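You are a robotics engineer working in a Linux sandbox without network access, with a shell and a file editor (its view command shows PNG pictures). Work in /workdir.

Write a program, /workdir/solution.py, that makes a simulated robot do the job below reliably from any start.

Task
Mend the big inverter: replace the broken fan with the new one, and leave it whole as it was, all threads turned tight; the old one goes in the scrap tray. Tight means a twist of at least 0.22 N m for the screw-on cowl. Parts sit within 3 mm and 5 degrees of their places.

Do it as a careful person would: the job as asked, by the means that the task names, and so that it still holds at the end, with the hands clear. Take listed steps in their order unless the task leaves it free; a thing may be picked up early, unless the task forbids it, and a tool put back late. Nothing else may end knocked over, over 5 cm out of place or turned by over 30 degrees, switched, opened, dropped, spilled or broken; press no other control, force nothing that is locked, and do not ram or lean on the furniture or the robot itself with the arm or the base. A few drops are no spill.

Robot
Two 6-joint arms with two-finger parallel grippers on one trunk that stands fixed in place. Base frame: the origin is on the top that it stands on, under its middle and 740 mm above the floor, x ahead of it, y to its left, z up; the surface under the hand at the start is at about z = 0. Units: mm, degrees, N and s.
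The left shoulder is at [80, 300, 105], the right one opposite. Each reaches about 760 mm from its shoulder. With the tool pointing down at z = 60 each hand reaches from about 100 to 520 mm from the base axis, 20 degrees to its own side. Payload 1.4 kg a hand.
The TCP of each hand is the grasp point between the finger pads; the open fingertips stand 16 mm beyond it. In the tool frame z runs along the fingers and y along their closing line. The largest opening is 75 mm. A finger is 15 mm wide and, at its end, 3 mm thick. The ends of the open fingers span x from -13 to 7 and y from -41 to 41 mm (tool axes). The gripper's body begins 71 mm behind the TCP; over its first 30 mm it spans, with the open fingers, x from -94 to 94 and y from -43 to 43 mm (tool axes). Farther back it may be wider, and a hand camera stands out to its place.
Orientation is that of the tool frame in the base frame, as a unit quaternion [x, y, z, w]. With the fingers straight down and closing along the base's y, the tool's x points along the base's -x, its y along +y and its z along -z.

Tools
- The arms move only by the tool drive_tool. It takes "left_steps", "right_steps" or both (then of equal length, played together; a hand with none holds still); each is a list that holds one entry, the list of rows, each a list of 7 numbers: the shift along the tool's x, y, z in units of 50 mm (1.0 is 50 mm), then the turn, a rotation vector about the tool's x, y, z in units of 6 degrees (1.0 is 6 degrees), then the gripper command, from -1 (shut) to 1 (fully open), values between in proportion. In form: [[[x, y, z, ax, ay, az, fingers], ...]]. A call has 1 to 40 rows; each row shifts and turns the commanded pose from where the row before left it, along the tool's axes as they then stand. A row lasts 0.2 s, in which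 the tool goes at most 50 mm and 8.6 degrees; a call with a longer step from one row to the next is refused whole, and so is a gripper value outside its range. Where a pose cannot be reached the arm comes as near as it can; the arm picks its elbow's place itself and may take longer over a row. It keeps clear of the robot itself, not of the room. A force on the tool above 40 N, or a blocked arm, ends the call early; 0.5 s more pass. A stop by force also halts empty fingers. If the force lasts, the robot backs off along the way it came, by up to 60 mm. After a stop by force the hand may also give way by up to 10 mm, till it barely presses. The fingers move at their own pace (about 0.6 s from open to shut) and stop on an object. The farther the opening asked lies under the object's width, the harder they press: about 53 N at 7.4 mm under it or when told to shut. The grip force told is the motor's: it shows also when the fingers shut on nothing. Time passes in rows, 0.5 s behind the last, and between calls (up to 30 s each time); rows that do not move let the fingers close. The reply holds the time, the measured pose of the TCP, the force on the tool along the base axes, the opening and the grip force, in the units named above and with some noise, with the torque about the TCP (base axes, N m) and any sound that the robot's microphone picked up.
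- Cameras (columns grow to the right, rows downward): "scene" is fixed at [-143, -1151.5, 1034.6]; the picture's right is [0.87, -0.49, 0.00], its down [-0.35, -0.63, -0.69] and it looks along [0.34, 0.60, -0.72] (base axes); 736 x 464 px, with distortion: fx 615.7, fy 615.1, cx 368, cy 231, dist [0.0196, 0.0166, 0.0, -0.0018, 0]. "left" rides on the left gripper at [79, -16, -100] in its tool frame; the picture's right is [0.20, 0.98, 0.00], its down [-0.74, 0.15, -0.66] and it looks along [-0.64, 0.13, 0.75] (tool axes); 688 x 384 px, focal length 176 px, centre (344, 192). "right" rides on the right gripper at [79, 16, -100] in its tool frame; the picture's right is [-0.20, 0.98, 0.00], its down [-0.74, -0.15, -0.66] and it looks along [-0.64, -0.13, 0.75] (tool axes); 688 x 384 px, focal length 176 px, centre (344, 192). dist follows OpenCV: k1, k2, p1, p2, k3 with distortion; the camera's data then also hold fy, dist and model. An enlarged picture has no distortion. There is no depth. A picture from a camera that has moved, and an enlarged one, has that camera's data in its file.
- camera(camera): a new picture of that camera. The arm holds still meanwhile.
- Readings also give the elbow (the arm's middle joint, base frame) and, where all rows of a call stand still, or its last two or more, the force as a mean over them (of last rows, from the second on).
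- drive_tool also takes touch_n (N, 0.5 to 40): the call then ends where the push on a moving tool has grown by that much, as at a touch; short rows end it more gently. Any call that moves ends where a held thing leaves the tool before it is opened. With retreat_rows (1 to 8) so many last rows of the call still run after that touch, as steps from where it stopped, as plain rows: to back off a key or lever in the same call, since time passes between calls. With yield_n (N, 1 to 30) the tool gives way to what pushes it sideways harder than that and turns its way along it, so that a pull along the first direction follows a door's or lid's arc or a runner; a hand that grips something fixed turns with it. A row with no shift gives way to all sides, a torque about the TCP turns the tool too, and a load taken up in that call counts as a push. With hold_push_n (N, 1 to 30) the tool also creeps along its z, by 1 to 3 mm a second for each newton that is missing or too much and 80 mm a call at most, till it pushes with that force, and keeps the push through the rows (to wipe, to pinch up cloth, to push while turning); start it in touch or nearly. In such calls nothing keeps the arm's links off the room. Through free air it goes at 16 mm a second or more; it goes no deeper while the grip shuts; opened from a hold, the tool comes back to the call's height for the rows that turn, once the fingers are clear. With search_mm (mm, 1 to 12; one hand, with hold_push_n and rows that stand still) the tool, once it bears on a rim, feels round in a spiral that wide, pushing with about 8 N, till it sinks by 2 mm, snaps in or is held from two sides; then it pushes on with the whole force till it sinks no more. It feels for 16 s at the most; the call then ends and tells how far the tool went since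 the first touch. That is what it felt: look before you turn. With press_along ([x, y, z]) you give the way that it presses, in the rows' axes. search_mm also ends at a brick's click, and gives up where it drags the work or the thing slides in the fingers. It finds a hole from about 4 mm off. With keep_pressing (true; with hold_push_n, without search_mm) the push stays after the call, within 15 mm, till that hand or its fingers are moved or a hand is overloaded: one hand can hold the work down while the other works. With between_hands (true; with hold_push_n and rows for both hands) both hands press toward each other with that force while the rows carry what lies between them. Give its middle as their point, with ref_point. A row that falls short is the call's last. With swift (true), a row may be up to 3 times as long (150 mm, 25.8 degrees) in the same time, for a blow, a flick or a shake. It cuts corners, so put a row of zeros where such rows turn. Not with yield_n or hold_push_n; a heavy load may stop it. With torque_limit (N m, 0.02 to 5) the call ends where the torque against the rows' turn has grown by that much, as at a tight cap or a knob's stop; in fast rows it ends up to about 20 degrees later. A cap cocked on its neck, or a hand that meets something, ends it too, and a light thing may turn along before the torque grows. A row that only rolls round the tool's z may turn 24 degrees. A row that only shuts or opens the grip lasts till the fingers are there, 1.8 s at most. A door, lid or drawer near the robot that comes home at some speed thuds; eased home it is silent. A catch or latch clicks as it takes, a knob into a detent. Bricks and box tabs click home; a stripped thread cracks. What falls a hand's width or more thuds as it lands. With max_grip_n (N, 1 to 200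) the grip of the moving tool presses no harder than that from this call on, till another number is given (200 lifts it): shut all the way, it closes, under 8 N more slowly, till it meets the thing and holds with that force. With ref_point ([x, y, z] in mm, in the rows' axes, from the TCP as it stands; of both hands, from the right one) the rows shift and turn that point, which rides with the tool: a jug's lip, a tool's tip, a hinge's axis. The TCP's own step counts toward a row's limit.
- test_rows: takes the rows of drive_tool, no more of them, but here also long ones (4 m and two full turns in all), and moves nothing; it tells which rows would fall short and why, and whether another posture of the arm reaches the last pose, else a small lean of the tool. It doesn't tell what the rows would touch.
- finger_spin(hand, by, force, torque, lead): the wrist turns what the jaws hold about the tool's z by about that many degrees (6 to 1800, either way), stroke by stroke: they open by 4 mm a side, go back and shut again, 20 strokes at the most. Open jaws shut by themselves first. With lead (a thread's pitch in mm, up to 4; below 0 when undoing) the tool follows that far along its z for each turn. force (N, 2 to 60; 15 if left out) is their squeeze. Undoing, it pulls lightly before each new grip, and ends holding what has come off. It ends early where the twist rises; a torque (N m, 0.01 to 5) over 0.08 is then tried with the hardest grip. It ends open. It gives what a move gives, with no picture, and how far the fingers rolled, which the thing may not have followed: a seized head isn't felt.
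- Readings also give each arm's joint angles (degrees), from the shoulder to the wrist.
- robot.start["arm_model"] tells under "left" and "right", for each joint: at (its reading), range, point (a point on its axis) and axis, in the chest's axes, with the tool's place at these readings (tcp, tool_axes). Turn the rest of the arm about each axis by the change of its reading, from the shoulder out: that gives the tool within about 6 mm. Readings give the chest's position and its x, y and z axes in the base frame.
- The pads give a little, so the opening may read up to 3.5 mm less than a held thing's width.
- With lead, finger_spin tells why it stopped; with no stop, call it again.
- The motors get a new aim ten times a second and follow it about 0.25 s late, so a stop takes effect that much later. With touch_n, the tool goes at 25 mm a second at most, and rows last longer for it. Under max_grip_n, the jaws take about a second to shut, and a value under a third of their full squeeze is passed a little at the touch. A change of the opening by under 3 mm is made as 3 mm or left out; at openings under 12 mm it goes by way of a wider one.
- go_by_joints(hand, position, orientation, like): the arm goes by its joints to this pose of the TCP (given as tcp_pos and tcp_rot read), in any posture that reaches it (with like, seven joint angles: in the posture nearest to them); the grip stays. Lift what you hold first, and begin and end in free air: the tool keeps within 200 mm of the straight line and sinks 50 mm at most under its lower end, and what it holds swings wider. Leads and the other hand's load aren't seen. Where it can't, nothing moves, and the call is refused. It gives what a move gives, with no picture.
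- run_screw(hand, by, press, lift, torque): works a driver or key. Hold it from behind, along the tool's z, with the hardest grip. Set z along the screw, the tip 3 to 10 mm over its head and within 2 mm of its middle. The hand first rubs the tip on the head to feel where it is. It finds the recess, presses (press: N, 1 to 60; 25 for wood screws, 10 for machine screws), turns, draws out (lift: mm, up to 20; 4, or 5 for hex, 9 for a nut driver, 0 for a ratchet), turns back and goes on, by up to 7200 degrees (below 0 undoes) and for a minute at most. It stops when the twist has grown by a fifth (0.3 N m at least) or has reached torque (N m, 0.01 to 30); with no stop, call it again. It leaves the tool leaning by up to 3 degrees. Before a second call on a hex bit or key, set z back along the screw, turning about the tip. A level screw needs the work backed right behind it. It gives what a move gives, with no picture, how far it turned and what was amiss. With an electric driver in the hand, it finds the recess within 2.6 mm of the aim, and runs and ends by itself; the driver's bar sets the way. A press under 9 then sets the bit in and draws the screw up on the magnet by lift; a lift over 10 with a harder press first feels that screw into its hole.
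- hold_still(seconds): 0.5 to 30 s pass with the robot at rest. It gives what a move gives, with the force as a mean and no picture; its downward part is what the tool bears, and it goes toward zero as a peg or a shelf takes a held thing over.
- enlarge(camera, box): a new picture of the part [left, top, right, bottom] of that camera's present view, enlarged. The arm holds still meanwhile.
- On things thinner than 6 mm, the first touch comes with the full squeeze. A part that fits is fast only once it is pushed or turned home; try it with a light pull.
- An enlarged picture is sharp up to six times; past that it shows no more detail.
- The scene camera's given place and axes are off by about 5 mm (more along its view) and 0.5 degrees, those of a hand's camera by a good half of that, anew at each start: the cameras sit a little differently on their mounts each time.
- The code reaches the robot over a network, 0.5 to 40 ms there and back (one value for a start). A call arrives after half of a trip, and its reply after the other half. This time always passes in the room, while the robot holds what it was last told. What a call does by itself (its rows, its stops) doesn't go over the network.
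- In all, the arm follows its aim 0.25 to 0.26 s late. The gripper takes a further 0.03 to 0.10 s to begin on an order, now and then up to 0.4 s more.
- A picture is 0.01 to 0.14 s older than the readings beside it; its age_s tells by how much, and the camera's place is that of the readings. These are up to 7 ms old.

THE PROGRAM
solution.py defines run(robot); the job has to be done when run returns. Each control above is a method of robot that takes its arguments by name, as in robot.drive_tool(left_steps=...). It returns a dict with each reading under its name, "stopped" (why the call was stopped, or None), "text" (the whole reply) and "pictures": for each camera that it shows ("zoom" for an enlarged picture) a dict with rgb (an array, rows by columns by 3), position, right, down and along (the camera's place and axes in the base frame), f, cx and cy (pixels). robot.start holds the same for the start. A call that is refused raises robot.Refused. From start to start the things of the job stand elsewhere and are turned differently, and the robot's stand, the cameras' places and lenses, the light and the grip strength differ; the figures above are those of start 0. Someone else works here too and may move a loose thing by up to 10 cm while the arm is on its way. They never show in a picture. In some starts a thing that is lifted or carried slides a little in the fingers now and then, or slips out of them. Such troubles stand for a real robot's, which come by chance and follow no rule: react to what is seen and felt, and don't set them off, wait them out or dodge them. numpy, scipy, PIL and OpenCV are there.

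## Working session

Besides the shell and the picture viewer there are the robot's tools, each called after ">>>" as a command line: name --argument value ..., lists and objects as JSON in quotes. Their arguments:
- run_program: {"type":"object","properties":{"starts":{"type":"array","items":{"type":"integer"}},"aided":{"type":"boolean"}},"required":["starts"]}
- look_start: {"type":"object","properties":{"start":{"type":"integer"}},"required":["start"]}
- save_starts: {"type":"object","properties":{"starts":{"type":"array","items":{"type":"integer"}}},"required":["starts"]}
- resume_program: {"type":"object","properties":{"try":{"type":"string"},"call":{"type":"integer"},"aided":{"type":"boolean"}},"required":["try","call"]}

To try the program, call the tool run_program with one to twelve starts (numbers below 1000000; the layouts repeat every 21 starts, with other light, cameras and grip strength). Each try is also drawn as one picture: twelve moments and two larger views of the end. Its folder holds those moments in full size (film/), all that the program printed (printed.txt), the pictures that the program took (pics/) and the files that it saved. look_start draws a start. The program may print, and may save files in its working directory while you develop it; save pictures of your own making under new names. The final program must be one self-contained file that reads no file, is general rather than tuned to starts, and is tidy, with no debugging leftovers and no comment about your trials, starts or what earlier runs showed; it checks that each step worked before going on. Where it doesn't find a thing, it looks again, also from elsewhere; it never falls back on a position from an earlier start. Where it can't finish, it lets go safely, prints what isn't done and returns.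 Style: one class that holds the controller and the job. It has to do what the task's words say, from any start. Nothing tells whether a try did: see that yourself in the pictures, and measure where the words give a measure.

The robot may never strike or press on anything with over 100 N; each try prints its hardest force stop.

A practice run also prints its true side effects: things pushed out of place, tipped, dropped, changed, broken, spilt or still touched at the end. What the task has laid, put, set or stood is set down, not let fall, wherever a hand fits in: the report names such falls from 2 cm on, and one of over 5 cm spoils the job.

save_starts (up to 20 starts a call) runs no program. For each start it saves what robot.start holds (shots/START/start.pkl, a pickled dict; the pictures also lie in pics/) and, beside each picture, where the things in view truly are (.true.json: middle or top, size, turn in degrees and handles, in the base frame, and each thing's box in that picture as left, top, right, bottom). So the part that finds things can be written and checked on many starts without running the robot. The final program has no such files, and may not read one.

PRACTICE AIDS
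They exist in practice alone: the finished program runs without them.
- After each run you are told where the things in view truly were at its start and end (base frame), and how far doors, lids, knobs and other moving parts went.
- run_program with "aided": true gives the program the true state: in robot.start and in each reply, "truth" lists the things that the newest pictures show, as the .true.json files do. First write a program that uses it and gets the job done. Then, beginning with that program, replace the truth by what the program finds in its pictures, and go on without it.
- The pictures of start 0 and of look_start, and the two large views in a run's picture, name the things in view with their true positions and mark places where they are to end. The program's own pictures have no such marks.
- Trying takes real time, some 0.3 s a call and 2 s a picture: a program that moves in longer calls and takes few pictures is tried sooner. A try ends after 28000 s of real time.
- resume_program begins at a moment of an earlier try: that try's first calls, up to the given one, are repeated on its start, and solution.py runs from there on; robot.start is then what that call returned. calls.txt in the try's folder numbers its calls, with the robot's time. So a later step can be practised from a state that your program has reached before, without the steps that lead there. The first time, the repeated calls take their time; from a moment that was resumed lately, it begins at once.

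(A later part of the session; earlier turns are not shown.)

```bash
cd /workdir; ls; wc -l src/*.py
```

```text
dev
pics
runs
shots
solution.py
src
src_v1
src_v2
src_v3
src_v4
start0
   48 src/drops.py
   27 src/inject.py
  505 src/part1.py
   55 src/part2.py
 1122 src/part3.py
   11 src/resume.py
   74 src/tail.py
 1842 total
```

```bash
cd /workdir; cat src/part3.py
```

```text
def surroundings(model, pose, margin):
    """Points round the part of a thing that is measured."""
    return placed(pose, drum([model.span + margin], (max(model.top - 30, 0), model.top + 5)).corners)


def stacked(goals):
    """The poses of a list of (pose, cost), shaped to be combined with each of some grips."""
    return np.array([pose for pose, _ in goals]).reshape(-1, 1, 4, 4)


def pinch(pads, tilt, width, cost):
    """A grip, in a thing's frame. The pads close along the y of their frame, tilted about it, and leave along its z."""
    return Record(pose=pads @ turn(-tilt * Y) @ FLIP @ shift(0, 0, -10), away=pads[:3, 2], width=width, cost=cost)


def handle_grip(model, yaw, tilt):
    width = model.widths[int(yaw % 180 == 90)]
    return pinch(upright(0, 0, model.hold, yaw), tilt, width, 0.4 * abs(tilt - 12) + 6 * (width > model.widths[0]))


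def usual_grips(model):
    return [handle_grip(model, yaw, tilt) for yaw, tilt in grid(model.grips, (-15, 0, 10, 20, 30))]


def all_grips(model):
    """Also those for a thing that has tumbled: aslant, by its two faces, by a cup's wall and across a fan's frame."""
    form, grips = model.form, usual_grips(model)
    grips += [handle_grip(model, yaw, tilt) for yaw, tilt in grid(model.grips, (-45, -30, 45))]
    for side, yaw, tilt in grid(form.sides, (90, 270), (-25, 0, 25)):
        rim = turn(side * Z) @ shift(form.half - 2, 0, 0)
        grips.append(pinch(rim @ shift(-2, 0, model.top / 2) @ turn(90 * Y) @ turn(yaw * Z), tilt, model.top, 25))
        if form.hollow:
            grips.append(pinch(rim @ shift(0, 0, 4) @ FLIP @ turn(yaw * Z), tilt, 4, 25 + 0.4 * abs(tilt)))
    if not form.hollow:
        grips += [pinch(upright(0, 0, model.top / 2, side) @ turn(tilt * Y) @ shift(0, 0, 5), 0, 2 * form.half, 20)
                  for side, tilt in grid(form.sides, range(0, 360, 15))]
    return grips


PLAY = np.array([0.16, 0, 0, 0, 0.12, 0.1])
PITCH = 3.0
FREE_TURN = 620
STROKE_TILT = 20
TWIST = 0.7
HAND = np.vstack([grid((-94, -60, -30, 0, 30, 60, 94), (-43, 0, 43), (-71,)), grid((-94, 104), (-43, 0, 43), (-105,)),
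                  grid((-100, 10), (-50, 50), (-170, -230))])
LID = grid(range(-165, 80, 10), range(-70, 71, 10), [85])
LOOSE_HEIGHT = 64
WALL = 420
ZONE = ((60, 530), (-800, 800))
ON_BENCH, AT_NECK, IN_HAND = (5, 5, 5, 0.7, 0.7, 5), (4, 4, 0.7, 0.25, 0.25, 3), (3, 0.6, 3, 0.5, 3, 1)
LOOSE, ASLANT = (20, 20, 20, 6, 6, 10), (5, 5, 5, 3, 3, 5)
HOVER = 32


class Mender:
    """Finds the parts, moves the arms and does the job. A step that goes wrong raises RuntimeError and is tried again."""

    def __init__(self, robot):
        self.robot = robot
        self.poses = {}
        self.fallen = set()
        self.studied = None
        self.avoided = []
        self.main = None
        self.turned = 0.0
        self.filter_yaw = None
        self.snapped = False
        self.arms = [self.new_arm(name, side) for name, side in (("left", 1), ("right", -1))]
        self.take_readings(robot.start)

    # Readings and the arms' own errors

    def new_arm(self, name, side):
        start = self.robot.start
        build = arm_lengths(start["arm_model"][name], np.array(start["chest position"]))
        reading = frame(start[f"{name}_tcp_pos"], Rotation.from_quat(start[f"{name}_tcp_rot"]).as_matrix())
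        arm = Record(name=name, side=side, build=build, first=reading, command=reading, fingers=1.0,
                     joints=backward(build, reading)[0], lag=np.zeros(6), errors=np.zeros(15), calibrated=False,
                     mount=np.linalg.inv(reading) @ camera_pose(start["pictures"][name]), load=None, held=None,
                     grip=None, measured=False, barred=[])
        home = self.post(arm, 0)
        arm.room = solid(np.vstack([placed(home, np.vstack([HAND, grid([0], (-45, 45), [17])])),
                                    drum([60], (0, 380), middle=build.base).corners]))
        return arm

    def take_readings(self, reply):
        for arm in self.arms:
            if f"{arm.name}_tcp_pos" in reply:
                axes = Rotation.from_quat(reply[f"{arm.name}_tcp_rot"]).as_matrix()
                arm.reading = frame(reply[f"{arm.name}_tcp_pos"], axes)
                joints = backward(arm.build, arm.reading)[0]
                arm.lag, arm.joints = np.clip(arm.lag + joints - arm.joints, -PLAY, PLAY), joints
                arm.opening, arm.torque = reply[f"{arm.name}_opening"], reply[f"{arm.name}_ft_torque"][2]

    def call(self, control, **arguments):
        try:
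            reply = getattr(self.robot, control)(**arguments)
        except self.robot.Refused as refusal:
            raise RuntimeError(f"{control} was refused: {refusal}") from refusal
        self.take_readings(reply)
        self.snapped |= "snap" in reply.get("text", "")
        return reply

    @staticmethod
    def true_tool(arm, joints, errors):
        """Errors are six joint offsets, a shift of the base, and a shift and a turn of the camera."""
        return shift(*errors[6:9]) @ forward(arm.build, joints + errors[:6])

    def tool(self, arm):
        return self.true_tool(arm, arm.joints - arm.lag, arm.errors)[0]

    @staticmethod
    def joints_for(arm, tools):
        return backward(arm.build, shift(*-arm.errors[6:9]) @ tools) - arm.errors[:6] + arm.lag

    def leeway(self, arm, joints):
        """How far the joints are from their ends, and the idle arm's elbow from the wall that may be beside it."""
        least = np.minimum(joints - arm.build.limits[:, 0], arm.build.limits[:, 1] - joints).min(-1)
        if arm is self.main:
            return least
        swing = np.radians(arm.side * joints[:, 0])
        elbow = arm.side * skeleton(arm.build, joints)[2, :, 1] + 55 * abs(np.sin(swing)) + 45 * abs(np.cos(swing))
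        return np.minimum(least, (WALL + 8 - elbow) / 2)

    @staticmethod
    def bearing(arm, pose):
        x, y, _ = pose[:3, 3] - arm.build.base
        return np.degrees(np.arctan2(y, x))

    @staticmethod
    def distance(arm, pose):
        return length((pose[:3, 3] - arm.build.base)[:2])

    # Room to move

    def furniture(self, arm):
        """What is in a hand's way: the shelf, the mast, both arms, a wall beyond the idle arm, the tray."""
        fixed = [solid([(x, y, z) for y in (-1000, 1000) for x, z in ((535, 0), (535, 75), (700, 380), (700, 0))]),
                 drum([50], (0, 90)), drum([32], (0, 700)), drum([52], (0, 150), middle=arm.build.base)]
        fixed += [other.room for other in self.arms if other is not arm]
        if self.main is not None:
            fixed.append(block((-200, 700), -self.main.side * np.array([WALL, 600]), (0, 700)))
        if "tray" in self.poses:
            fixed.append(solid(placed(self.poses["tray"], grid((-68, 68), (-58, 58), (0, 24)))))
        return [(np.eye(4), body) for body in fixed]

    def things(self, *but):
        return [(pose, part) for name, pose in self.poses.items() if name not in but for part in MODELS[name].solids]

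    @staticmethod
    def clearance(points, obstacles):
        """The least distance from the obstacles of each set of points."""
        least = np.full(points.shape[:-2], np.inf)
        for pose, body in obstacles:
            heights = (points - pose[:3, 3]) @ (pose[:3, :3] @ body.planes[:, :3].T) + body.planes[:, 3]
            least = np.minimum(least, heights.max(-1).min(-1))
        return least

    def post(self, arm, bearing, distance=0):
        """A high pose near the arm's base, from which its camera overlooks the bench."""
        return upright(*arm.build.base[:2], 0, bearing) @ shift(max(distance, 170), 0, 205) @ turn(-12 * Y) @ FLIP

    def within_reach(self, arm, tool, margin=2.5):
        """The joints for a pose in free air, with the fingers tilted outward as far as the wrist needs."""
        axis = turn(self.bearing(arm, tool) * Z)[:3, 1]
        joints = self.joints_for(arm, np.array([nudged(tool, np.r_[0, 0, 0, -tilt * axis]) for tilt in range(60)]))
        fits = self.leeway(arm, joints) > margin
        if not fits.any():
            raise RuntimeError(f"a pose is beyond the {arm.name} arm")
        return joints[fits.argmax()]

    def line(self, arm, tool, step):
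        """The joints on a straight way from a pose."""
        return np.array([self.within_reach(arm, shift(*part) @ tool)
                         for part in np.linspace(ZERO, step, int(length(step) / 15) + 2)])

    # Moving

    @staticmethod
    def rows_for(arm, joints, pace, turn_pace):
        """The robot's rows from the commanded pose through rows of joint angles, and the pose where they end."""
        rows, pose = [], arm.command
        for goal in forward(arm.build, joints):
            step = gap(pose, goal)
            count = int(max(length(step[:3]) / pace, length(step[3:]) / turn_pace)) + 1
            for _ in range(count):
                axes = pose[:3, :3].T
                rows.append([*(axes @ step[:3] / count / 50).tolist(), *(axes @ step[3:] / count / 6).tolist(), arm.fingers])
                pose = nudged(pose, step / count)
        return rows, pose

    def play(self, arm, joints, pace, rests=0, **options):
        rows, arm.command = self.rows_for(arm, joints, pace, 7)
        rows += [[0.0] * 6 + [arm.fingers]] * rests
        for first in range(0, len(rows), 40):
            reply = self.call("drive_tool", **{f"{arm.name}_steps": [rows[first:first + 40]]}, **options)
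            if reply["stopped"]:
                break
        miss = gap(arm.reading, arm.command)
        if reply["stopped"] or "hold_push_n" in options or length(miss[:3]) > 20 or length(miss[3:]) > 8:
            arm.command = arm.reading
        return reply

    def drive(self, arm, joints, pace=25.0, rests=0, **options):
        """Go through rows of joint angles, at most pace mm in a row of the robot's; back off from what stops the arm."""
        way = np.vstack([arm.joints, joints])
        reply = self.play(arm, joints, pace, rests, **options)
        if arm.load and arm.opening < arm.grip.width / 5:
            self.find_fallen(arm)
        if reply["stopped"] and not {"touch_n", "torque_limit"} & set(options):
            self.avoided.append(self.tool(arm)[:3, 3])
            self.play(arm, way[:max(length(way - arm.joints).argmin(), 1)][::-1][:3], 8)
            raise RuntimeError(f"the {arm.name} arm met something")
        return reply

    def stay(self, arm, rests=0, **options):
        return self.drive(arm, backward(arm.build, arm.command), rests=rests, **options)

    def glide(self, arm, tool, pace=25.0, **options):
        return self.drive(arm, self.within_reach(arm, tool, 0.8)[None], pace, **options)

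    def settle(self, arm, tool, tolerance=0.6, tries=5):
        """Work off what the soft joints leave between the tool and a pose in free air."""
        for _ in range(tries):
            miss = gap(self.tool(arm), tool)
            if length(miss[:3] * (1, 1, 0.6)) < tolerance and length(miss[3:]) < 1.2 * tolerance:
                return
            arm.command = arm.reading
            self.glide(arm, tool, 8)

    @staticmethod
    def bulk(arm):
        """Points round a hand and its load, in the tool frame."""
        load = [placed(arm.held, part.corners) for part in MODELS[arm.load].solids] if arm.load else []
        return np.vstack([HAND, finger_points(arm.opening), *load])

    def route(self, arm, goal):
        """The joints for going up, across at the lowest height that is clear, and down to the goal."""
        start, points, fixed, things = self.tool(arm), self.bulk(arm), self.furniture(arm), self.things(arm.load)
        margin = 8 if arm.calibrated else 22
        fixed_margin = min(4, self.clearance(placed(start, points), fixed) - 4)
        floor = LOOSE_HEIGHT + margin if length(gap(start, goal)[:2]) > 60 else margin
        for height in np.arange(max(start[2, 3], goal[2, 3]), 290, 8):
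            up, down = (self.line(arm, pose, (height - pose[2, 3]) * Z) for pose in (start, goal))
            across = np.linspace(up[-1], down[-1], int(abs(down[-1] - up[-1]).max() / 3) + 2)
            swept = placed(self.true_tool(arm, across, arm.errors), points)
            if (self.clearance(swept, fixed).min() > fixed_margin and self.clearance(swept, things).min() > margin
                    and swept[..., 2].min() > floor):
                return up, across[::-2][::-1], down[::-1]
        raise RuntimeError(f"no clear way for the {arm.name} hand")

    def follow(self, arm, up, across, down):
        descent = self.true_tool(arm, down, arm.errors)
        top, end = descent[[0, -1]]
        if abs(up[-1] - up[0]).max() > 0.4:
            self.drive(arm, up[1:])
        self.drive(arm, across, 30)
        if top[2, 3] > end[2, 3] + 2:
            self.settle(arm, top, 5, 2)
            if self.clearance(placed(descent, self.bulk(arm)), self.things(arm.load)).min() > 7:
                self.drive(arm, down[1:], 15)
            elif self.lower(arm, end, touch=9, step=6) > 6:
                self.rise(arm, 20)
                raise RuntimeError(f"something is in the way of the {arm.name} hand")
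        self.settle(arm, end, 2.5, 3)
        if length(gap(self.tool(arm), end)[:3]) > 12:
            raise RuntimeError(f"the {arm.name} hand fell short")

    def travel(self, arm, goal):
        self.follow(arm, *self.route(arm, goal))

    def approach(self, arm, tool, offset=ZERO):
        """Travel to an offset from a pose, or bar that pose from later plans if the arm can't get on to it."""
        arm.barred.append(tool)
        try:
            legs = self.route(arm, shift(*offset) @ tool)
            joints = np.vstack([*legs, self.line(arm, tool, offset)[::-1]])
            beside = [self.within_reach(arm, shift(*step) @ tool, 0.8) for step in grid((-9, 9), (-9, 9), [0])]
            rows = self.rows_for(arm, np.vstack([joints[::-(len(joints) // 30 + 1)][::-1], beside]), np.inf, np.inf)[0]
            if "fall short" in self.call("test_rows", **{f"{arm.name}_steps": [rows]})["text"]:
                return False
        except RuntimeError:
            return False
        self.follow(arm, *legs)
        arm.barred.pop()
        return True

    def lower(self, arm, tool, beyond=0.0, touch=6, step=3.0, up=Z):
        """Go down to a pose, or so far beyond it, in short steps that keep to the line.

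        It ends where something is in the way, and gives the height that is left.
        """
        left, halts = gap(tool, self.tool(arm))[:3] @ up, 0
        heights = np.linspace(left, -beyond, int(abs(left + beyond) / step) + 2)[1:]
        for count, height in enumerate([*heights, -beyond]):
            arm.command = nudged(arm.command, 0.7 * gap(arm.command, arm.reading))
            reply = self.glide(arm, shift(*height * up) @ tool, step * 0.7, touch_n=touch + 4 * halts if count else 18)
            before, left = left, gap(tool, self.tool(arm))[:3] @ up
            halts = halts + 1 if reply["stopped"] and before - left < 1.2 else 0
< truncated lines 303-795 >
...r None if none suits."""
        grip = Record(**{**vars(arm.grip), "pose": np.linalg.inv(arm.held)})
        for _ in range(25):
            choice = self.choose(arm, arm.load, goals, 2, None, [grip])
            if choice is None:
                break
            if self.approach(arm, goals[choice[1]][0] @ grip.pose, height * Z):
                self.check_load(arm)
                return choice[1]
        return None

    def deliver(self, arm, goals, height):
        index = self.carry(arm, goals, height)
        if index is None:
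            self.set_down(arm)
            raise RuntimeError("the grip did not suit the goal")
        return index

    def put(self, arm, place):
        """Lower the load till it stands, let go, and see that it is there."""
        name = arm.load
        target = place @ np.linalg.inv(arm.held)
        self.settle(arm, shift(0, 0, self.tool(arm)[2, 3] - target[2, 3]) @ target, 3, 3)
        if self.lower(arm, target, 20, step=6) > (15 if arm.measured else 25):
            self.avoided.append(place[:3, 3])
            self.rise(arm, 30)
            self.check_load(arm)
            raise RuntimeError(f"something is in the way of the {name}")
        self.let_go(arm, 45)
        self.poses[name] = place
        if lean(place) < 45:
            self.fallen.discard(name)
            self.poses[name] = upright(*middle_of(MODELS[name], place)[:2], 0, heading(place))
        if not self.look(arm, name, 18):
            self.search(name)

    def set_down(self, arm, stop=None):
        """Set the load down on the bench: at the planned stop, else upright anywhere, else as the grip allows."""
        name = arm.load
        spots = [(stop, -99)] * (stop is not None) + self.spots_near(name, self.tool(arm), 25)
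        spots += self.tipping_spots(name) + self.resting_spots(name) if name in self.fallen else []
        index = self.carry(arm, spots, LOOSE_HEIGHT + 8)
        if index is None:
            raise RuntimeError(f"no room to set the {name} down")
        self.put(arm, spots[index][0])

    def holder(self, name):
        return next((arm for arm in self.arms if arm.load == name), None)

    def take(self, name, goals):
        """Get a thing into a hand that can bring it to its goals, by way of the bench if need be."""
        for _ in range(6):
            stop = None if self.holder(name) else self.fetch(name, goals)
            if stop is None:
                return self.holder(name)
            self.set_down(self.holder(name), stop)
        raise RuntimeError(f"the {name} could not be brought within reach")

    def set_aside(self, name):
        """See to it that a thing stands upright on the bench."""
        for _ in range(6):
            if not self.holder(name) and name not in self.fallen and self.poses[name][2, 3] < 10:
                return
            stop = None if self.holder(name) else self.fetch(name, lambda: self.free_spots(name))
            self.set_down(self.holder(name), stop)
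        raise RuntimeError(f"the {name} could not be set aside")

    def at_neck(self, name):
        """A thing's pose in the inverter's frame, if it sits over the neck."""
        if name not in self.poses or "inverter" not in self.poses or self.holder(name) or name in self.fallen:
            return None
        pose = np.linalg.inv(self.poses["inverter"]) @ self.poses[name]
        return pose if length(pose[:2, 3]) < 15 and pose[2, 3] > 40 else None

    def seats(self, name, yaws):
        return [(self.poses["inverter"] @ upright(0, 0, MODELS[name].rest, yaw), cost) for yaw, cost in yaws]

    def insert(self, name, yaws):
        """Bring a thing over the neck, line it up by sight and lower it to where it comes to rest."""
        model = MODELS[name]
        arm = self.take(name, lambda: self.seats(name, yaws))
        yaw = yaws[self.deliver(arm, self.seats(name, yaws), model.seat + model.rise - model.rest + 2)]

        def target():
            return self.seats(name, [yaw])[0][0] @ np.linalg.inv(arm.held)

        for attempt in range(7):
            self.check_inverter(arm)
            aside = upright(0, 0, 0, 72 * attempt)[:3, 0] * (1.1 if attempt > 1 else 0)
            above = model.entry - model.rest
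            self.settle(arm, shift(*aside[:2], above + 18) @ target(), 1.5, 3)
            if self.lower(arm, shift(*aside) @ target(), 5) < 3.5:
                return arm
            self.glide(arm, shift(0, 0, above + 18) @ target(), 4)
            self.check_load(arm)
        self.set_down(arm)
        raise RuntimeError(f"the {name} did not go in")

    # The cowl's thread

    def grip_cowl(self, way):
        """Grip the cowl's bar, by its sides or its ends, at the start of a stroke; way 1 undoes, -1 tightens."""
        arm, model = self.main, MODELS["cowl"]
        known = self.poses["cowl"]
        swing = way * (heading(known) - self.bearing(arm, known))
        yaw = way * ((swing + 55) % 90 - 55 - swing)
        grip = handle_grip(model, 90 * round(yaw / 90), STROKE_TILT)
        target = shift(0, 0, 2) @ known @ grip.pose
        self.set_fingers(arm, 75)
        if length(gap(self.tool(arm), target)[:3]) < 15:
            self.glide(arm, shift(0, 0, target[2, 3] + 1 - self.tool(arm)[2, 3]) @ self.tool(arm), 3)
            self.drive(arm, np.linspace(backward(arm.build, arm.command)[0], self.joints_for(arm, target)[0], 14)[1:])
            self.settle(arm, target, 2.5, 2)
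        else:
            self.travel(arm, shift(0, 0, 30) @ target)
        if not self.look(arm, "cowl") or length(gap(known, self.poses["cowl"])[3:]) > 20:
            self.rise(arm, 40)
            self.search("cowl", (88,))
            raise RuntimeError("the cowl was not where it had been")
        target = self.poses["cowl"] @ grip.pose
        if self.tool(arm)[2, 3] > target[2, 3] + 10:
            self.lower(arm, target, touch=9, step=6)
        self.settle(arm, target, 1.2, 3)
        self.clasp(arm, "cowl", grip)

    def twist(self, angle, step=6.0, **options):
        """Turn the gripped cowl along its thread; gives the reply."""
        arm = self.main
        before, start = self.tool(arm) @ arm.held, self.true_tool(arm, backward(arm.build, arm.command) - arm.lag, arm.errors)[0]
        axis = frame(self.poses["cowl"][:3, 3])
        angles = np.linspace(0, angle, int(abs(angle) / step) + 2)[1:]
        tools = np.array([axis @ upright(0, 0, PITCH * a / 360, a) @ np.linalg.inv(axis) @ start for a in angles])
        reply = self.drive(arm, self.joints_for(arm, tools), **options)
        done = wrapped(heading(self.tool(arm) @ arm.held) - heading(before))
        self.turned += done
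        self.poses["cowl"] = axis @ upright(0, 0, PITCH * done / 360, heading(self.tool(arm) @ arm.held))
        return reply

    def stroke_left(self, way):
        """The angle from the hand's present turn to the end of a stroke."""
        return wrapped(self.bearing(self.main, self.poses["cowl"]) + way * 46 - heading(self.tool(self.main) @ FLIP))

    def unscrew(self):
        """Undo the cowl by quarter turns until a light pull lifts it."""
        arm = self.main
        for _ in range(20):
            self.grip_cowl(1)
            self.twist(self.stroke_left(1))
            if self.turned > FREE_TURN:
                tool = self.tool(arm)
                if not self.glide(arm, shift(0, 0, 14) @ tool, 2, touch_n=9)["stopped"] and self.tool(arm)[2, 3] > tool[2, 3] + 7:
                    arm.load = "cowl"
                    self.rise(arm, 28)
                    self.check_load(arm)
                    return
                self.settle(arm, tool, 1.5, 1)
            self.set_fingers(arm, 75)
        raise RuntimeError("the cowl did not come off")

    def screw_on(self):
        """Do the cowl up by quarter turns, pressing lightly, till the twist rises, and then tighten it."""
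        arm, idle = self.main, []
        for _ in range(18):
            if arm.fingers > -1:
                self.grip_cowl(-1)
            down = (self.tool(arm)[:3, :3].T @ -Z).tolist()
            if not idle:
                self.press(arm, 6)
            reply = self.twist(self.stroke_left(-1), 5, torque_limit=0.3, hold_push_n=5, press_along=down)
            idle.append(arm.torque)
            self.press(arm, 1, 4)
            if (reply["stopped"] or idle[-1] > np.median(idle) + 0.25) and self.tighten(min(np.median(idle), 0.3)):
                self.set_fingers(arm, 75)
                self.rise(arm, 30)
                return True
            self.set_fingers(arm, 75)
        return False

    def tighten(self, idle):
        """Turn on in small steps till the twist is well over that of free turning; False if the cowl goes along."""
        for _ in range(12):
            self.twist(-2, rests=3)
            if self.main.torque > idle + TWIST:
                return True
        return False

    # The job

    def survey(self):
        for arm in self.arms:
            if arm.reading[2, 3] < 200:
                self.rise(arm, 215 - arm.reading[2, 3], 15)
        for arm in self.arms:
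            self.park(arm)
        self.search("cowl", (MODELS["cowl"].seat,))
        cowl = self.poses["cowl"] = upright(*self.poses["cowl"][:2, 3], MODELS["cowl"].seat, heading(self.poses["cowl"]))
        arm = self.main = min(self.arms, key=lambda arm: self.distance(arm, cowl))
        self.calibrate(arm, "cowl")
        self.find_inverter(upright(*self.poses["cowl"][:2, 3], 0, 0), 2, range(0, 360, 5))
        for name in ("tray", "new fan"):
            self.search(name)

    def remove_cowl(self):
        if self.at_neck("cowl") is not None:
            self.unscrew()
        self.set_aside("cowl")

    def remove_filter(self):
        if self.filter_yaw is None:
            self.filter_yaw = heading(self.inspect("filter"))
        self.set_aside("filter")

    def inspect(self, name):
        """Look at the inverter and at a thing that should sit in it; gives that thing's pose in the inverter."""
        arm, model = self.main, MODELS[name]
        seat = self.poses["inverter"] @ shift(0, 0, model.seat)
        self.poses.setdefault(name, seat)
        self.use(arm)
        for swing in (0, 40, -40):
            self.travel(arm, upright(*seat[:2, 3], max(model.seat + model.height + 38, 150), self.bearing(arm, seat) + swing)
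                        @ turn(-12 * Y) @ FLIP)
            if name != "cowl":
                self.check_inverter(arm)
            if self.look(arm, name):
                return np.linalg.inv(self.poses["inverter"]) @ self.poses[name]
        raise RuntimeError(f"the {name} was not seen in the inverter")

    def tray_places(self):
        return [(self.poses["tray"] @ upright(x, y, 4, yaw), np.hypot(x, y) + 0.2 * abs(wrapped(yaw, 90)))
                for x, y, yaw in grid((-7, 0, 7), (-7, 0, 7), range(0, 360, 15))]

    def scrap_old_fan(self):
        if "old fan" not in self.poses:
            self.inspect("old fan")
        if self.holder("old fan") or not self.in_tray():
            arm = self.take("old fan", self.tray_places)
            for _ in range(3):
                known, index = self.poses["tray"], self.deliver(arm, self.tray_places(), 45)
                if not self.look(arm, "tray", 20):
                    self.search("tray")
                elif length(gap(known, self.poses["tray"])[:3]) < 15:
                    self.put(arm, self.tray_places()[index][0])
                    break
        if self.holder("old fan") or not self.in_tray():
            raise RuntimeError("the old fan is not in the tray")

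    def in_tray(self):
        middle = middle_of(MODELS["old fan"], np.linalg.inv(self.poses["tray"]) @ self.poses["old fan"])
        return (abs(middle) < (50, 40, 38)).all()

    def seated(self, name):
        pose = self.inspect(name)
        return length(pose[:2, 3]) < 5 and abs(pose[2, 3] - MODELS[name].seat) < 3 and lean(pose) < 3

    def fit_new_fan(self):
        self.snapped = False
        arm = self.insert("new fan", [(0, 0), (180, 0)])
        for force in (12, 18, 24, 30):
            if not self.snapped:
                self.glide(arm, shift(0, 0, -14) @ self.tool(arm), 1.5, touch_n=force)
        if not self.snapped:
            self.rise(arm, 50)
            raise RuntimeError("the new fan did not snap in")
        self.let_go(arm, 40)

    def fit_filter(self):
        arm = self.insert("filter", [(self.filter_yaw + yaw, 30 * (yaw != 0)) for yaw in range(0, 360, 60)])
        self.let_go(arm, 30)
        if not self.seated("filter"):
            raise RuntimeError("the filter does not sit in its place")

    def fit_cowl(self):
        if self.at_neck("cowl") is None:
            arm = self.insert("cowl", [(yaw, 0) for yaw in range(0, 360, 15)])
            self.poses["cowl"], arm.load = self.tool(arm) @ arm.held, None
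            self.fallen.discard("cowl")
        if not (self.screw_on() and self.seated("cowl")):
            self.turned = FREE_TURN
            self.unscrew()
            raise RuntimeError("the cowl did not run down its thread")

    def attempt(self, step, tries=10):
        for left in range(tries)[::-1]:
            try:
                return step()
            except RuntimeError as setback:
                print(f"Setback: {setback}.")
                for arm in self.arms:
                    if arm.load is None and arm.fingers == -1:
                        self.set_fingers(arm, arm.opening + 16)
                if not left:
                    raise

    def unload(self, arm):
        """Set the load down in a free place; failing that, lower it where it is till it bears on something."""
        try:
            self.attempt(lambda: arm.load and self.set_down(arm), 3)
        except RuntimeError:
            if arm.load:
                self.lower(arm, shift(0, 0, 20 - self.tool(arm)[2, 3]) @ self.tool(arm), step=6)
                self.let_go(arm, 45)

    def withdraw(self):
        """Set down whatever is held and take the hands clear."""
        for arm in self.arms:
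            try:
                if arm.load:
                    self.unload(arm)
                self.attempt(lambda: self.park(arm), 2)
            except RuntimeError as setback:
                print(f"The {arm.name} hand stays where it is: {setback}.")

    def run(self):
        steps = [("find the parts", self.survey), ("take the cowl off", self.remove_cowl),
                 ("take the filter out", self.remove_filter), ("scrap the old fan", self.scrap_old_fan),
                 ("fit the new fan", self.fit_new_fan), ("put the filter back", self.fit_filter),
                 ("screw the cowl on tight", self.fit_cowl)]
        try:
            while steps:
                self.attempt(steps[0][1])
                print(f"Done: {steps.pop(0)[0]}.")
        except Exception as trouble:
            print(f"Not done ({trouble}): " + ", ".join(title for title, _ in steps) + ".")
        self.withdraw()


def run(robot):
    Mender(robot).run()
```

```bash
cd /workdir; sed -n 300,560p src/part3.py
```

```text
            reply = self.glide(arm, shift(*height * up) @ tool, step * 0.7, touch_n=touch + 4 * halts if count else 18)
            before, left = left, gap(tool, self.tool(arm))[:3] @ up
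            halts = halts + 1 if reply["stopped"] and before - left < 1.2 else 0
            if halts == 2 or height == -beyond and not reply["stopped"]:
                break
        return left

    def rise(self, arm, height, pace=10.0, up=Z):
        self.drive(arm, self.line(arm, self.tool(arm), height * up)[1:], pace)

    def press(self, arm, force, rests=5):
        down = self.tool(arm)[:3, :3].T @ -Z
        return self.stay(arm, rests, hold_push_n=force, press_along=down.tolist())

    def set_fingers(self, arm, opening):
        arm.fingers = float(np.clip(opening / 37.5 - 1, -1, 1))
        self.stay(arm)

    def park(self, arm):
        home = self.post(arm, 0)
        if length(gap(self.tool(arm), home)[:3]) > 30:
            self.travel(arm, home)

    def use(self, arm):
        for other in self.arms:
            if other is not arm:
                self.park(other)

    # Seeing

    def snapshot(self, arm, points=None):
        """A picture of a hand's camera (the scene's for no arm), enlarged about the points if some are given."""
        name = arm.name if arm else "scene"
        if points is None:
            picture = self.call("camera", camera=name)["pictures"][name]
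        else:
            whole = self.robot.start["pictures"][name]
            eye = self.tool(arm) @ nudged(arm.mount, arm.errors[9:]) if arm else camera_pose(whole)
            size = np.array(whole["rgb"].shape[1::-1])
            pixels = np.clip(project(view_of(whole, eye), points), 0, size)
            half = size / 2 * np.clip((np.ptp(pixels, axis=0) / size).max(), 1 / 6, 0.99)
            centre = np.clip((pixels.min(0) + pixels.max(0)) / 2, half, size - half)
            box = np.r_[centre - half, centre + half].astype(int).tolist()
            picture = self.call("enlarge", camera=name, box=box)["pictures"]["zoom"]
        if arm is None:
            return view_of(picture, camera_pose(picture))
        reading = frame(arm.reading[:3, 3], camera_pose(picture)[:3, :3] @ arm.mount[:3, :3].T)
        joints = backward(arm.build, reading)[0] - arm.lag
        view = view_of(picture, self.true_tool(arm, joints, arm.errors)[0] @ nudged(arm.mount, arm.errors[9:]))
        view.joints = joints
        return view

    def limbs(self, arm):
        """An arm and its hand as rough bodies."""
        joints = skeleton(arm.build, arm.joints)[:, 0]
        joints[0, 2], ball = 0, np.vstack([48 * np.eye(3), -48 * np.eye(3), grid(*[(-28, 28)] * 3)])
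        links = [solid(np.vstack([start + ball, end + ball])) for start, end in zip(joints, joints[1:])]
        plate = (frame(joints[0]), block((-40, 40), (-105, 105), (0, 12)), 0)
        return [(np.eye(4), link, 0) for link in links] + [(self.tool(arm), solid(HAND), 0), plate]

    def covers(self, arm, name):
        """The bodies that may hide a thing from a camera."""
        poses = {other: pose for other, pose in self.poses.items() if other != name}
        bodies = [limb for other in self.arms if other is not arm for limb in self.limbs(other)]
        bodies += [(self.tool(other), finger, 1.5) for other in self.arms for finger in finger_solids(other.opening)]
        if arm and arm.load not in (None, name):
            poses[arm.load] = self.tool(arm) @ arm.held
        return bodies + [(pose, part, 1.0 if arm and other == arm.load else -0.5)
                         for other, pose in poses.items() for part in MODELS[other].solids]

    def examine(self, arm, view, name, guess, spread, half=12, heights=(0,), swing=None, enough=0.6):
        """Recognise a thing that stands about as guessed; of its like turns, give that nearest to the guess."""
        model, covers = MODELS[name], self.covers(arm, name)
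        step = 190 / model.radius
        turns = np.arange(0, model.likeness, step) if swing is None else around(swing, step)
        offsets = grid(around(half, 2), around(half, 2), heights)
        pose = recognise(view, model, [guess @ turn(angle * Z) for angle in turns], offsets, spread, covers, enough)
        if pose is None:
            return None
        pose = along_bar(view, pose, model, covers)
        return pose @ turn(model.period * round(wrapped(heading(guess) - heading(pose)) / model.period) * Z)

    def look(self, arm, name, half=12):
        """Measure a thing where it is thought to be; tells whether it is there."""
        model, known = MODELS[name], self.poses[name]
        guess = upright(*known[:3, 3], heading(known))
        if name in self.fallen:
            view = self.snapshot(arm, middle_of(model, known) + grid(*[(-1, 1)] * 3) * (model.span + half))
            pose = recognise_tumbled(view, model, known, self.covers(arm, name))
            if pose is not None and lean(pose) < 35:
                pose = self.examine(arm, view, name, pose, ASLANT, 16, (-10, 0, 10), enough=0.66)
            pose = pose if pose is not None and self.plausible(view, name, pose) else None
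        elif name == "inverter":
            view = self.snapshot(arm, surroundings(model, guess, half))
            pose = self.examine(arm, view, name, shift(0, 0, -guess[2, 3]) @ guess, AT_NECK, 8, swing=6)
        else:
            view = self.snapshot(arm, surroundings(model, guess, half))
            pose = self.examine(arm, view, name, guess, ON_BENCH, half + 2, (-5, 0, 5))
        if pose is not None:
            self.poses[name] = pose
        return pose is not None

    def plausible(self, view, name, pose):
        """Whether a pose can be a thing's: not sunk in the bench or in another thing, and of the thing's colour."""
        model, others = MODELS[name], self.things(name, "tray")
        corners, middle = placed(pose, model.solids[0].corners), middle_of(model, pose)
        inside = middle + (np.linspace(0.2, 0.9, 8)[:, None, None] * (corners - middle)).reshape(-1, 3)
        return (min(corners[:, 2].min(), self.clearance(corners, others)) > -12
                and self.clearance(middle[None], others) > 3
                and redness(view, inside) < 0.4 and model.tones[0] < tone(view, inside) < model.tones[1])

    def likely_places(self, arm, name, heights, last):
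        """Where a camera's whole view shows something like a thing, the likeliest places first."""
        model, view, covers, places = MODELS[name], self.snapshot(arm), self.covers(arm, name), []
        eye = view.pose[:3, 3]
        for height in heights:
            for place, contrast in zip(*blobs(view, model, height, *ZONE)):
                middle = (place + model.top * Z)[None]
                if name in self.fallen:
                    patch = middle + grid(around(20, 5), around(20, 5), [0])
                    possible = (height == 0 or self.on_inverter(place, 10)) and redness(view, patch) < 0.45
                    middle = eye + (middle - eye) * (eye[2] - height - 5) / (eye[2] - middle[0, 2])
                else:
                    possible = name in ("cowl", "old fan") or self.clearance(middle, self.things(name)) > 15
                if possible and not hidden(eye, middle, covers)[0]:
                    nearness = 0 if last is None else np.exp(-length(place[:2] - last[:2, 3]) / 150)
                    places.append((contrast * (1 + 2 * nearness), place))
        return [place for _, place in sorted(places, key=lambda entry: -entry[0])]

    def on_inverter(self, point, margin):
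        lid = (self.poses["inverter"], block((-178, 88), (-78, 78), (-999, 999)))
        return self.clearance(point[None], [lid]) < margin

    def check_place(self, arm, name, place, last):
        """Tell from an enlarged picture whether a thing stands upright at a place."""
        model = MODELS[name]
        view = self.snapshot(arm, surroundings(model, frame(place), 30))
        guess = upright(*place, 0 if last is None else heading(last))
        spread = ON_BENCH if arm is None or arm.calibrated else LOOSE
        pose = self.examine(arm, view, name, guess, spread, 26, (0,) if spread is ON_BENCH else (-14, 0, 14), enough=0.66)
        if pose is not None:
            eye, middle = view.pose[:3, 3], pose[:3, 3] + model.top * Z
            if spread is ON_BENCH:
                middle = eye + (middle - eye) * (place[2] + model.top - eye[2]) / (middle[2] - eye[2])
            self.poses[name] = upright(*middle[:2], place[2], heading(pose))
        return pose is not None

    def study(self, name, place):
        """Tell from above whether a fallen thing lies at a place, and how; two views have to agree."""
        model, sights = MODELS[name], []
        arm = min(self.arms, key=lambda arm: (not arm.calibrated, self.distance(arm, frame(place))))
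        self.use(arm)
        self.poses[name] = frame(place)
        for count, swing in enumerate((0, 50, -50, 25, -25)):
            spot = upright(*middle_of(model, self.poses[name])[:2], place[2] + 2 * model.radius + 45,
                           self.bearing(arm, self.poses[name]) + swing)
            if count - len(sights) > 1 + len(sights):
                break
            if self.approach(arm, spot @ turn(-12 * Y) @ FLIP) and self.look(arm, name, 25):
                pose = self.poses[name]
                if any(length(pose[:3, 3] - other[:3, 3]) < 9 and pose[:3, 2] @ other[:3, 2] > 0.99 for other in sights):
                    self.studied = name
                    return True
                sights.append(pose)
        return False

    def lookouts(self, last):
        """The cameras to search with, one after the other; the arms are taken to new places in between."""
        arms = sorted(self.arms, key=lambda arm: (arm is not self.main, arm.side))
        if last is not None:
            yield min(arms, key=lambda arm: length(gap(self.tool(arm), last)[:3]))
        yield None
        for arm in arms:
            bearings = -arm.side * np.array((0, 40, 75, -40, -75) if arm is self.main else (0, 40, 75))
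            aim = -arm.side * 30 if last is None else self.bearing(arm, last)
            for bearing in sorted(bearings, key=lambda bearing: abs(bearing - aim)):
                self.use(arm)
                if self.approach(arm, self.post(arm, bearing, 0 if arm is self.main else 230)):
                    yield arm
                    yield None

    def search(self, name, heights=(0,)):
        """Find a thing anew: with the cameras as they stand, then from other places."""
        last, was_fitted = self.poses.get(name), self.at_neck(name) is not None
        if name in self.fallen or not any(self.check_place(arm, name, place, last) for arm in self.lookouts(last)
                                          for place in self.likely_places(arm, name, heights, last)[:3]):
            if last is None or name == "tray" or "inverter" not in self.poses:
                raise RuntimeError(f"the {name} was not found")
            self.fallen.add(name)
            return self.search_fallen(name, last)
        if was_fitted and self.at_neck(name) is None and self.poses[name][2, 3] > 40:
            self.find_inverter(self.poses["inverter"], 110)

    def search_fallen(self, name, last):
        neck, below, studied = self.poses["inverter"][:3, 3] + 80 * Z, middle_of(MODELS[name], last) * (1, 1, 0), []
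        first = neck if length((below - neck)[:2]) < 45 else below + 88 * Z * self.on_inverter(below, 0)
        for arm in self.lookouts(last):
            places = [first, *self.likely_places(arm, name, (0, 88), last)]
            places.insert(5, neck)
            for place in [place for place in places if all(length(place - other) > 30 for other in studied)][:2]:
                studied.append(place)
                if self.study(name, place):
                    return self.note_if_upright(name)
        self.poses[name] = last
        raise RuntimeError(f"the {name} was not found")

    def note_if_upright(self, name):
        """A thing that has landed level on the bench, or a cowl back on its neck, counts as fallen no longer."""
        pose = np.linalg.inv(self.poses["inverter"]) @ self.poses[name]
        on_neck = name == "cowl" and length(pose[:2, 3]) < 6 and pose[2, 3] < 96
        if lean(pose) < 4 and (pose[2, 3] < 10 or on_neck):
            self.fallen.discard(name)

    def find_inverter(self, guess, half, turns=(0,)):
        """Recognise the inverter from above a guessed place; what sits in it goes along if it has been moved."""
        arm, fitted = self.main, {name: self.at_neck(name) for name in self.poses}
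        self.use(arm)
        for side in (0, 20, -20):
            self.travel(arm, self.post(arm, self.bearing(arm, guess) + side, self.distance(arm, guess) - 90))
            view = self.snapshot(arm)
            reddest = max((guess @ turn(angle * Z) for angle in turns), key=lambda pose: redness(view, placed(pose, LID)))
            pose = self.examine(arm, view, "inverter", reddest, AT_NECK, half, swing=30, enough=0.52)
            if pose is not None and redness(view, placed(pose, LID)) > 0.2:
                self.poses["inverter"] = pose
                self.poses.update({name: pose @ inside for name, inside in fitted.items() if inside is not None})
                return
        raise RuntimeError("the inverter was not found")

    def check_inverter(self, arm):
        """Measure the inverter from close by; failing that, make sure from above that it has not been moved."""
        if not self.look(arm, "inverter"):
            known, tool = self.poses["inverter"], self.tool(arm)
            self.find_inverter(known, 110)
            if length(gap(known, self.poses["inverter"])) > 6:
                raise RuntimeError("the inverter was not where it had been")
            self.travel(arm, tool)

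    def see_fingertips(self, arm):
        """Where the fingertips appear in the tool frame, by the camera's stated mount; None against a dark ground."""
        view = self.snapshot(arm, placed(self.tool(arm), grid((-30, 18), (-54, 54), (-10, 25))))
        view.pose = arm.mount
        tips, offsets = finger_shape(arm.opening, np.sign(arm.mount[1, 3])), grid(*[around(11, 1)] * 3)
        scores = match(view, slope_fields(view, 3), np.eye(4), tips, offsets)
        pose, share, _ = fit(view, shift(*offsets[scores.argmax()]), tips, (5, 5, 5, 0.3, 0.3, 0.3), reach=1)
        return placed(pose, 10 * Z[None])[0] if share > 0.65 else None

    def calibrate(self, arm, name):
        """Learn the arm's errors by viewing a thing that stands level at a known height from several sides."""
        model, sights, tips = MODELS[name], [], None
        self.poses[name][2, 3] *= self.poses[name][2, 3] > 20
        self.use(arm)
        self.set_fingers(arm, 75)
        for x, y, z, swing, tilt in ((-25, 0, 68, 0, 20), (0, 0, 42, 50, 20), (0, 0, 42, -50, 20), (-40, 45, 50, -15, 20),
                                     (15, -30, 40, 10, 20), (0, 0, 45, 30, 28), (-20, 0, 55, -30, 15), (0, 20, 45, 60, 15)):
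            known = self.poses[name]
            spot = upright(*known[:3, 3], self.bearing(arm, known)) @ upright(x, y, model.height + z, swing)
            if not self.approach(arm, spot @ turn(-tilt * Y) @ FLIP):
                continue
            if tips is None:
                tips = self.see_fingertips(arm)
            half = (40, 20, 14)[min(len(sights), 2)]
```

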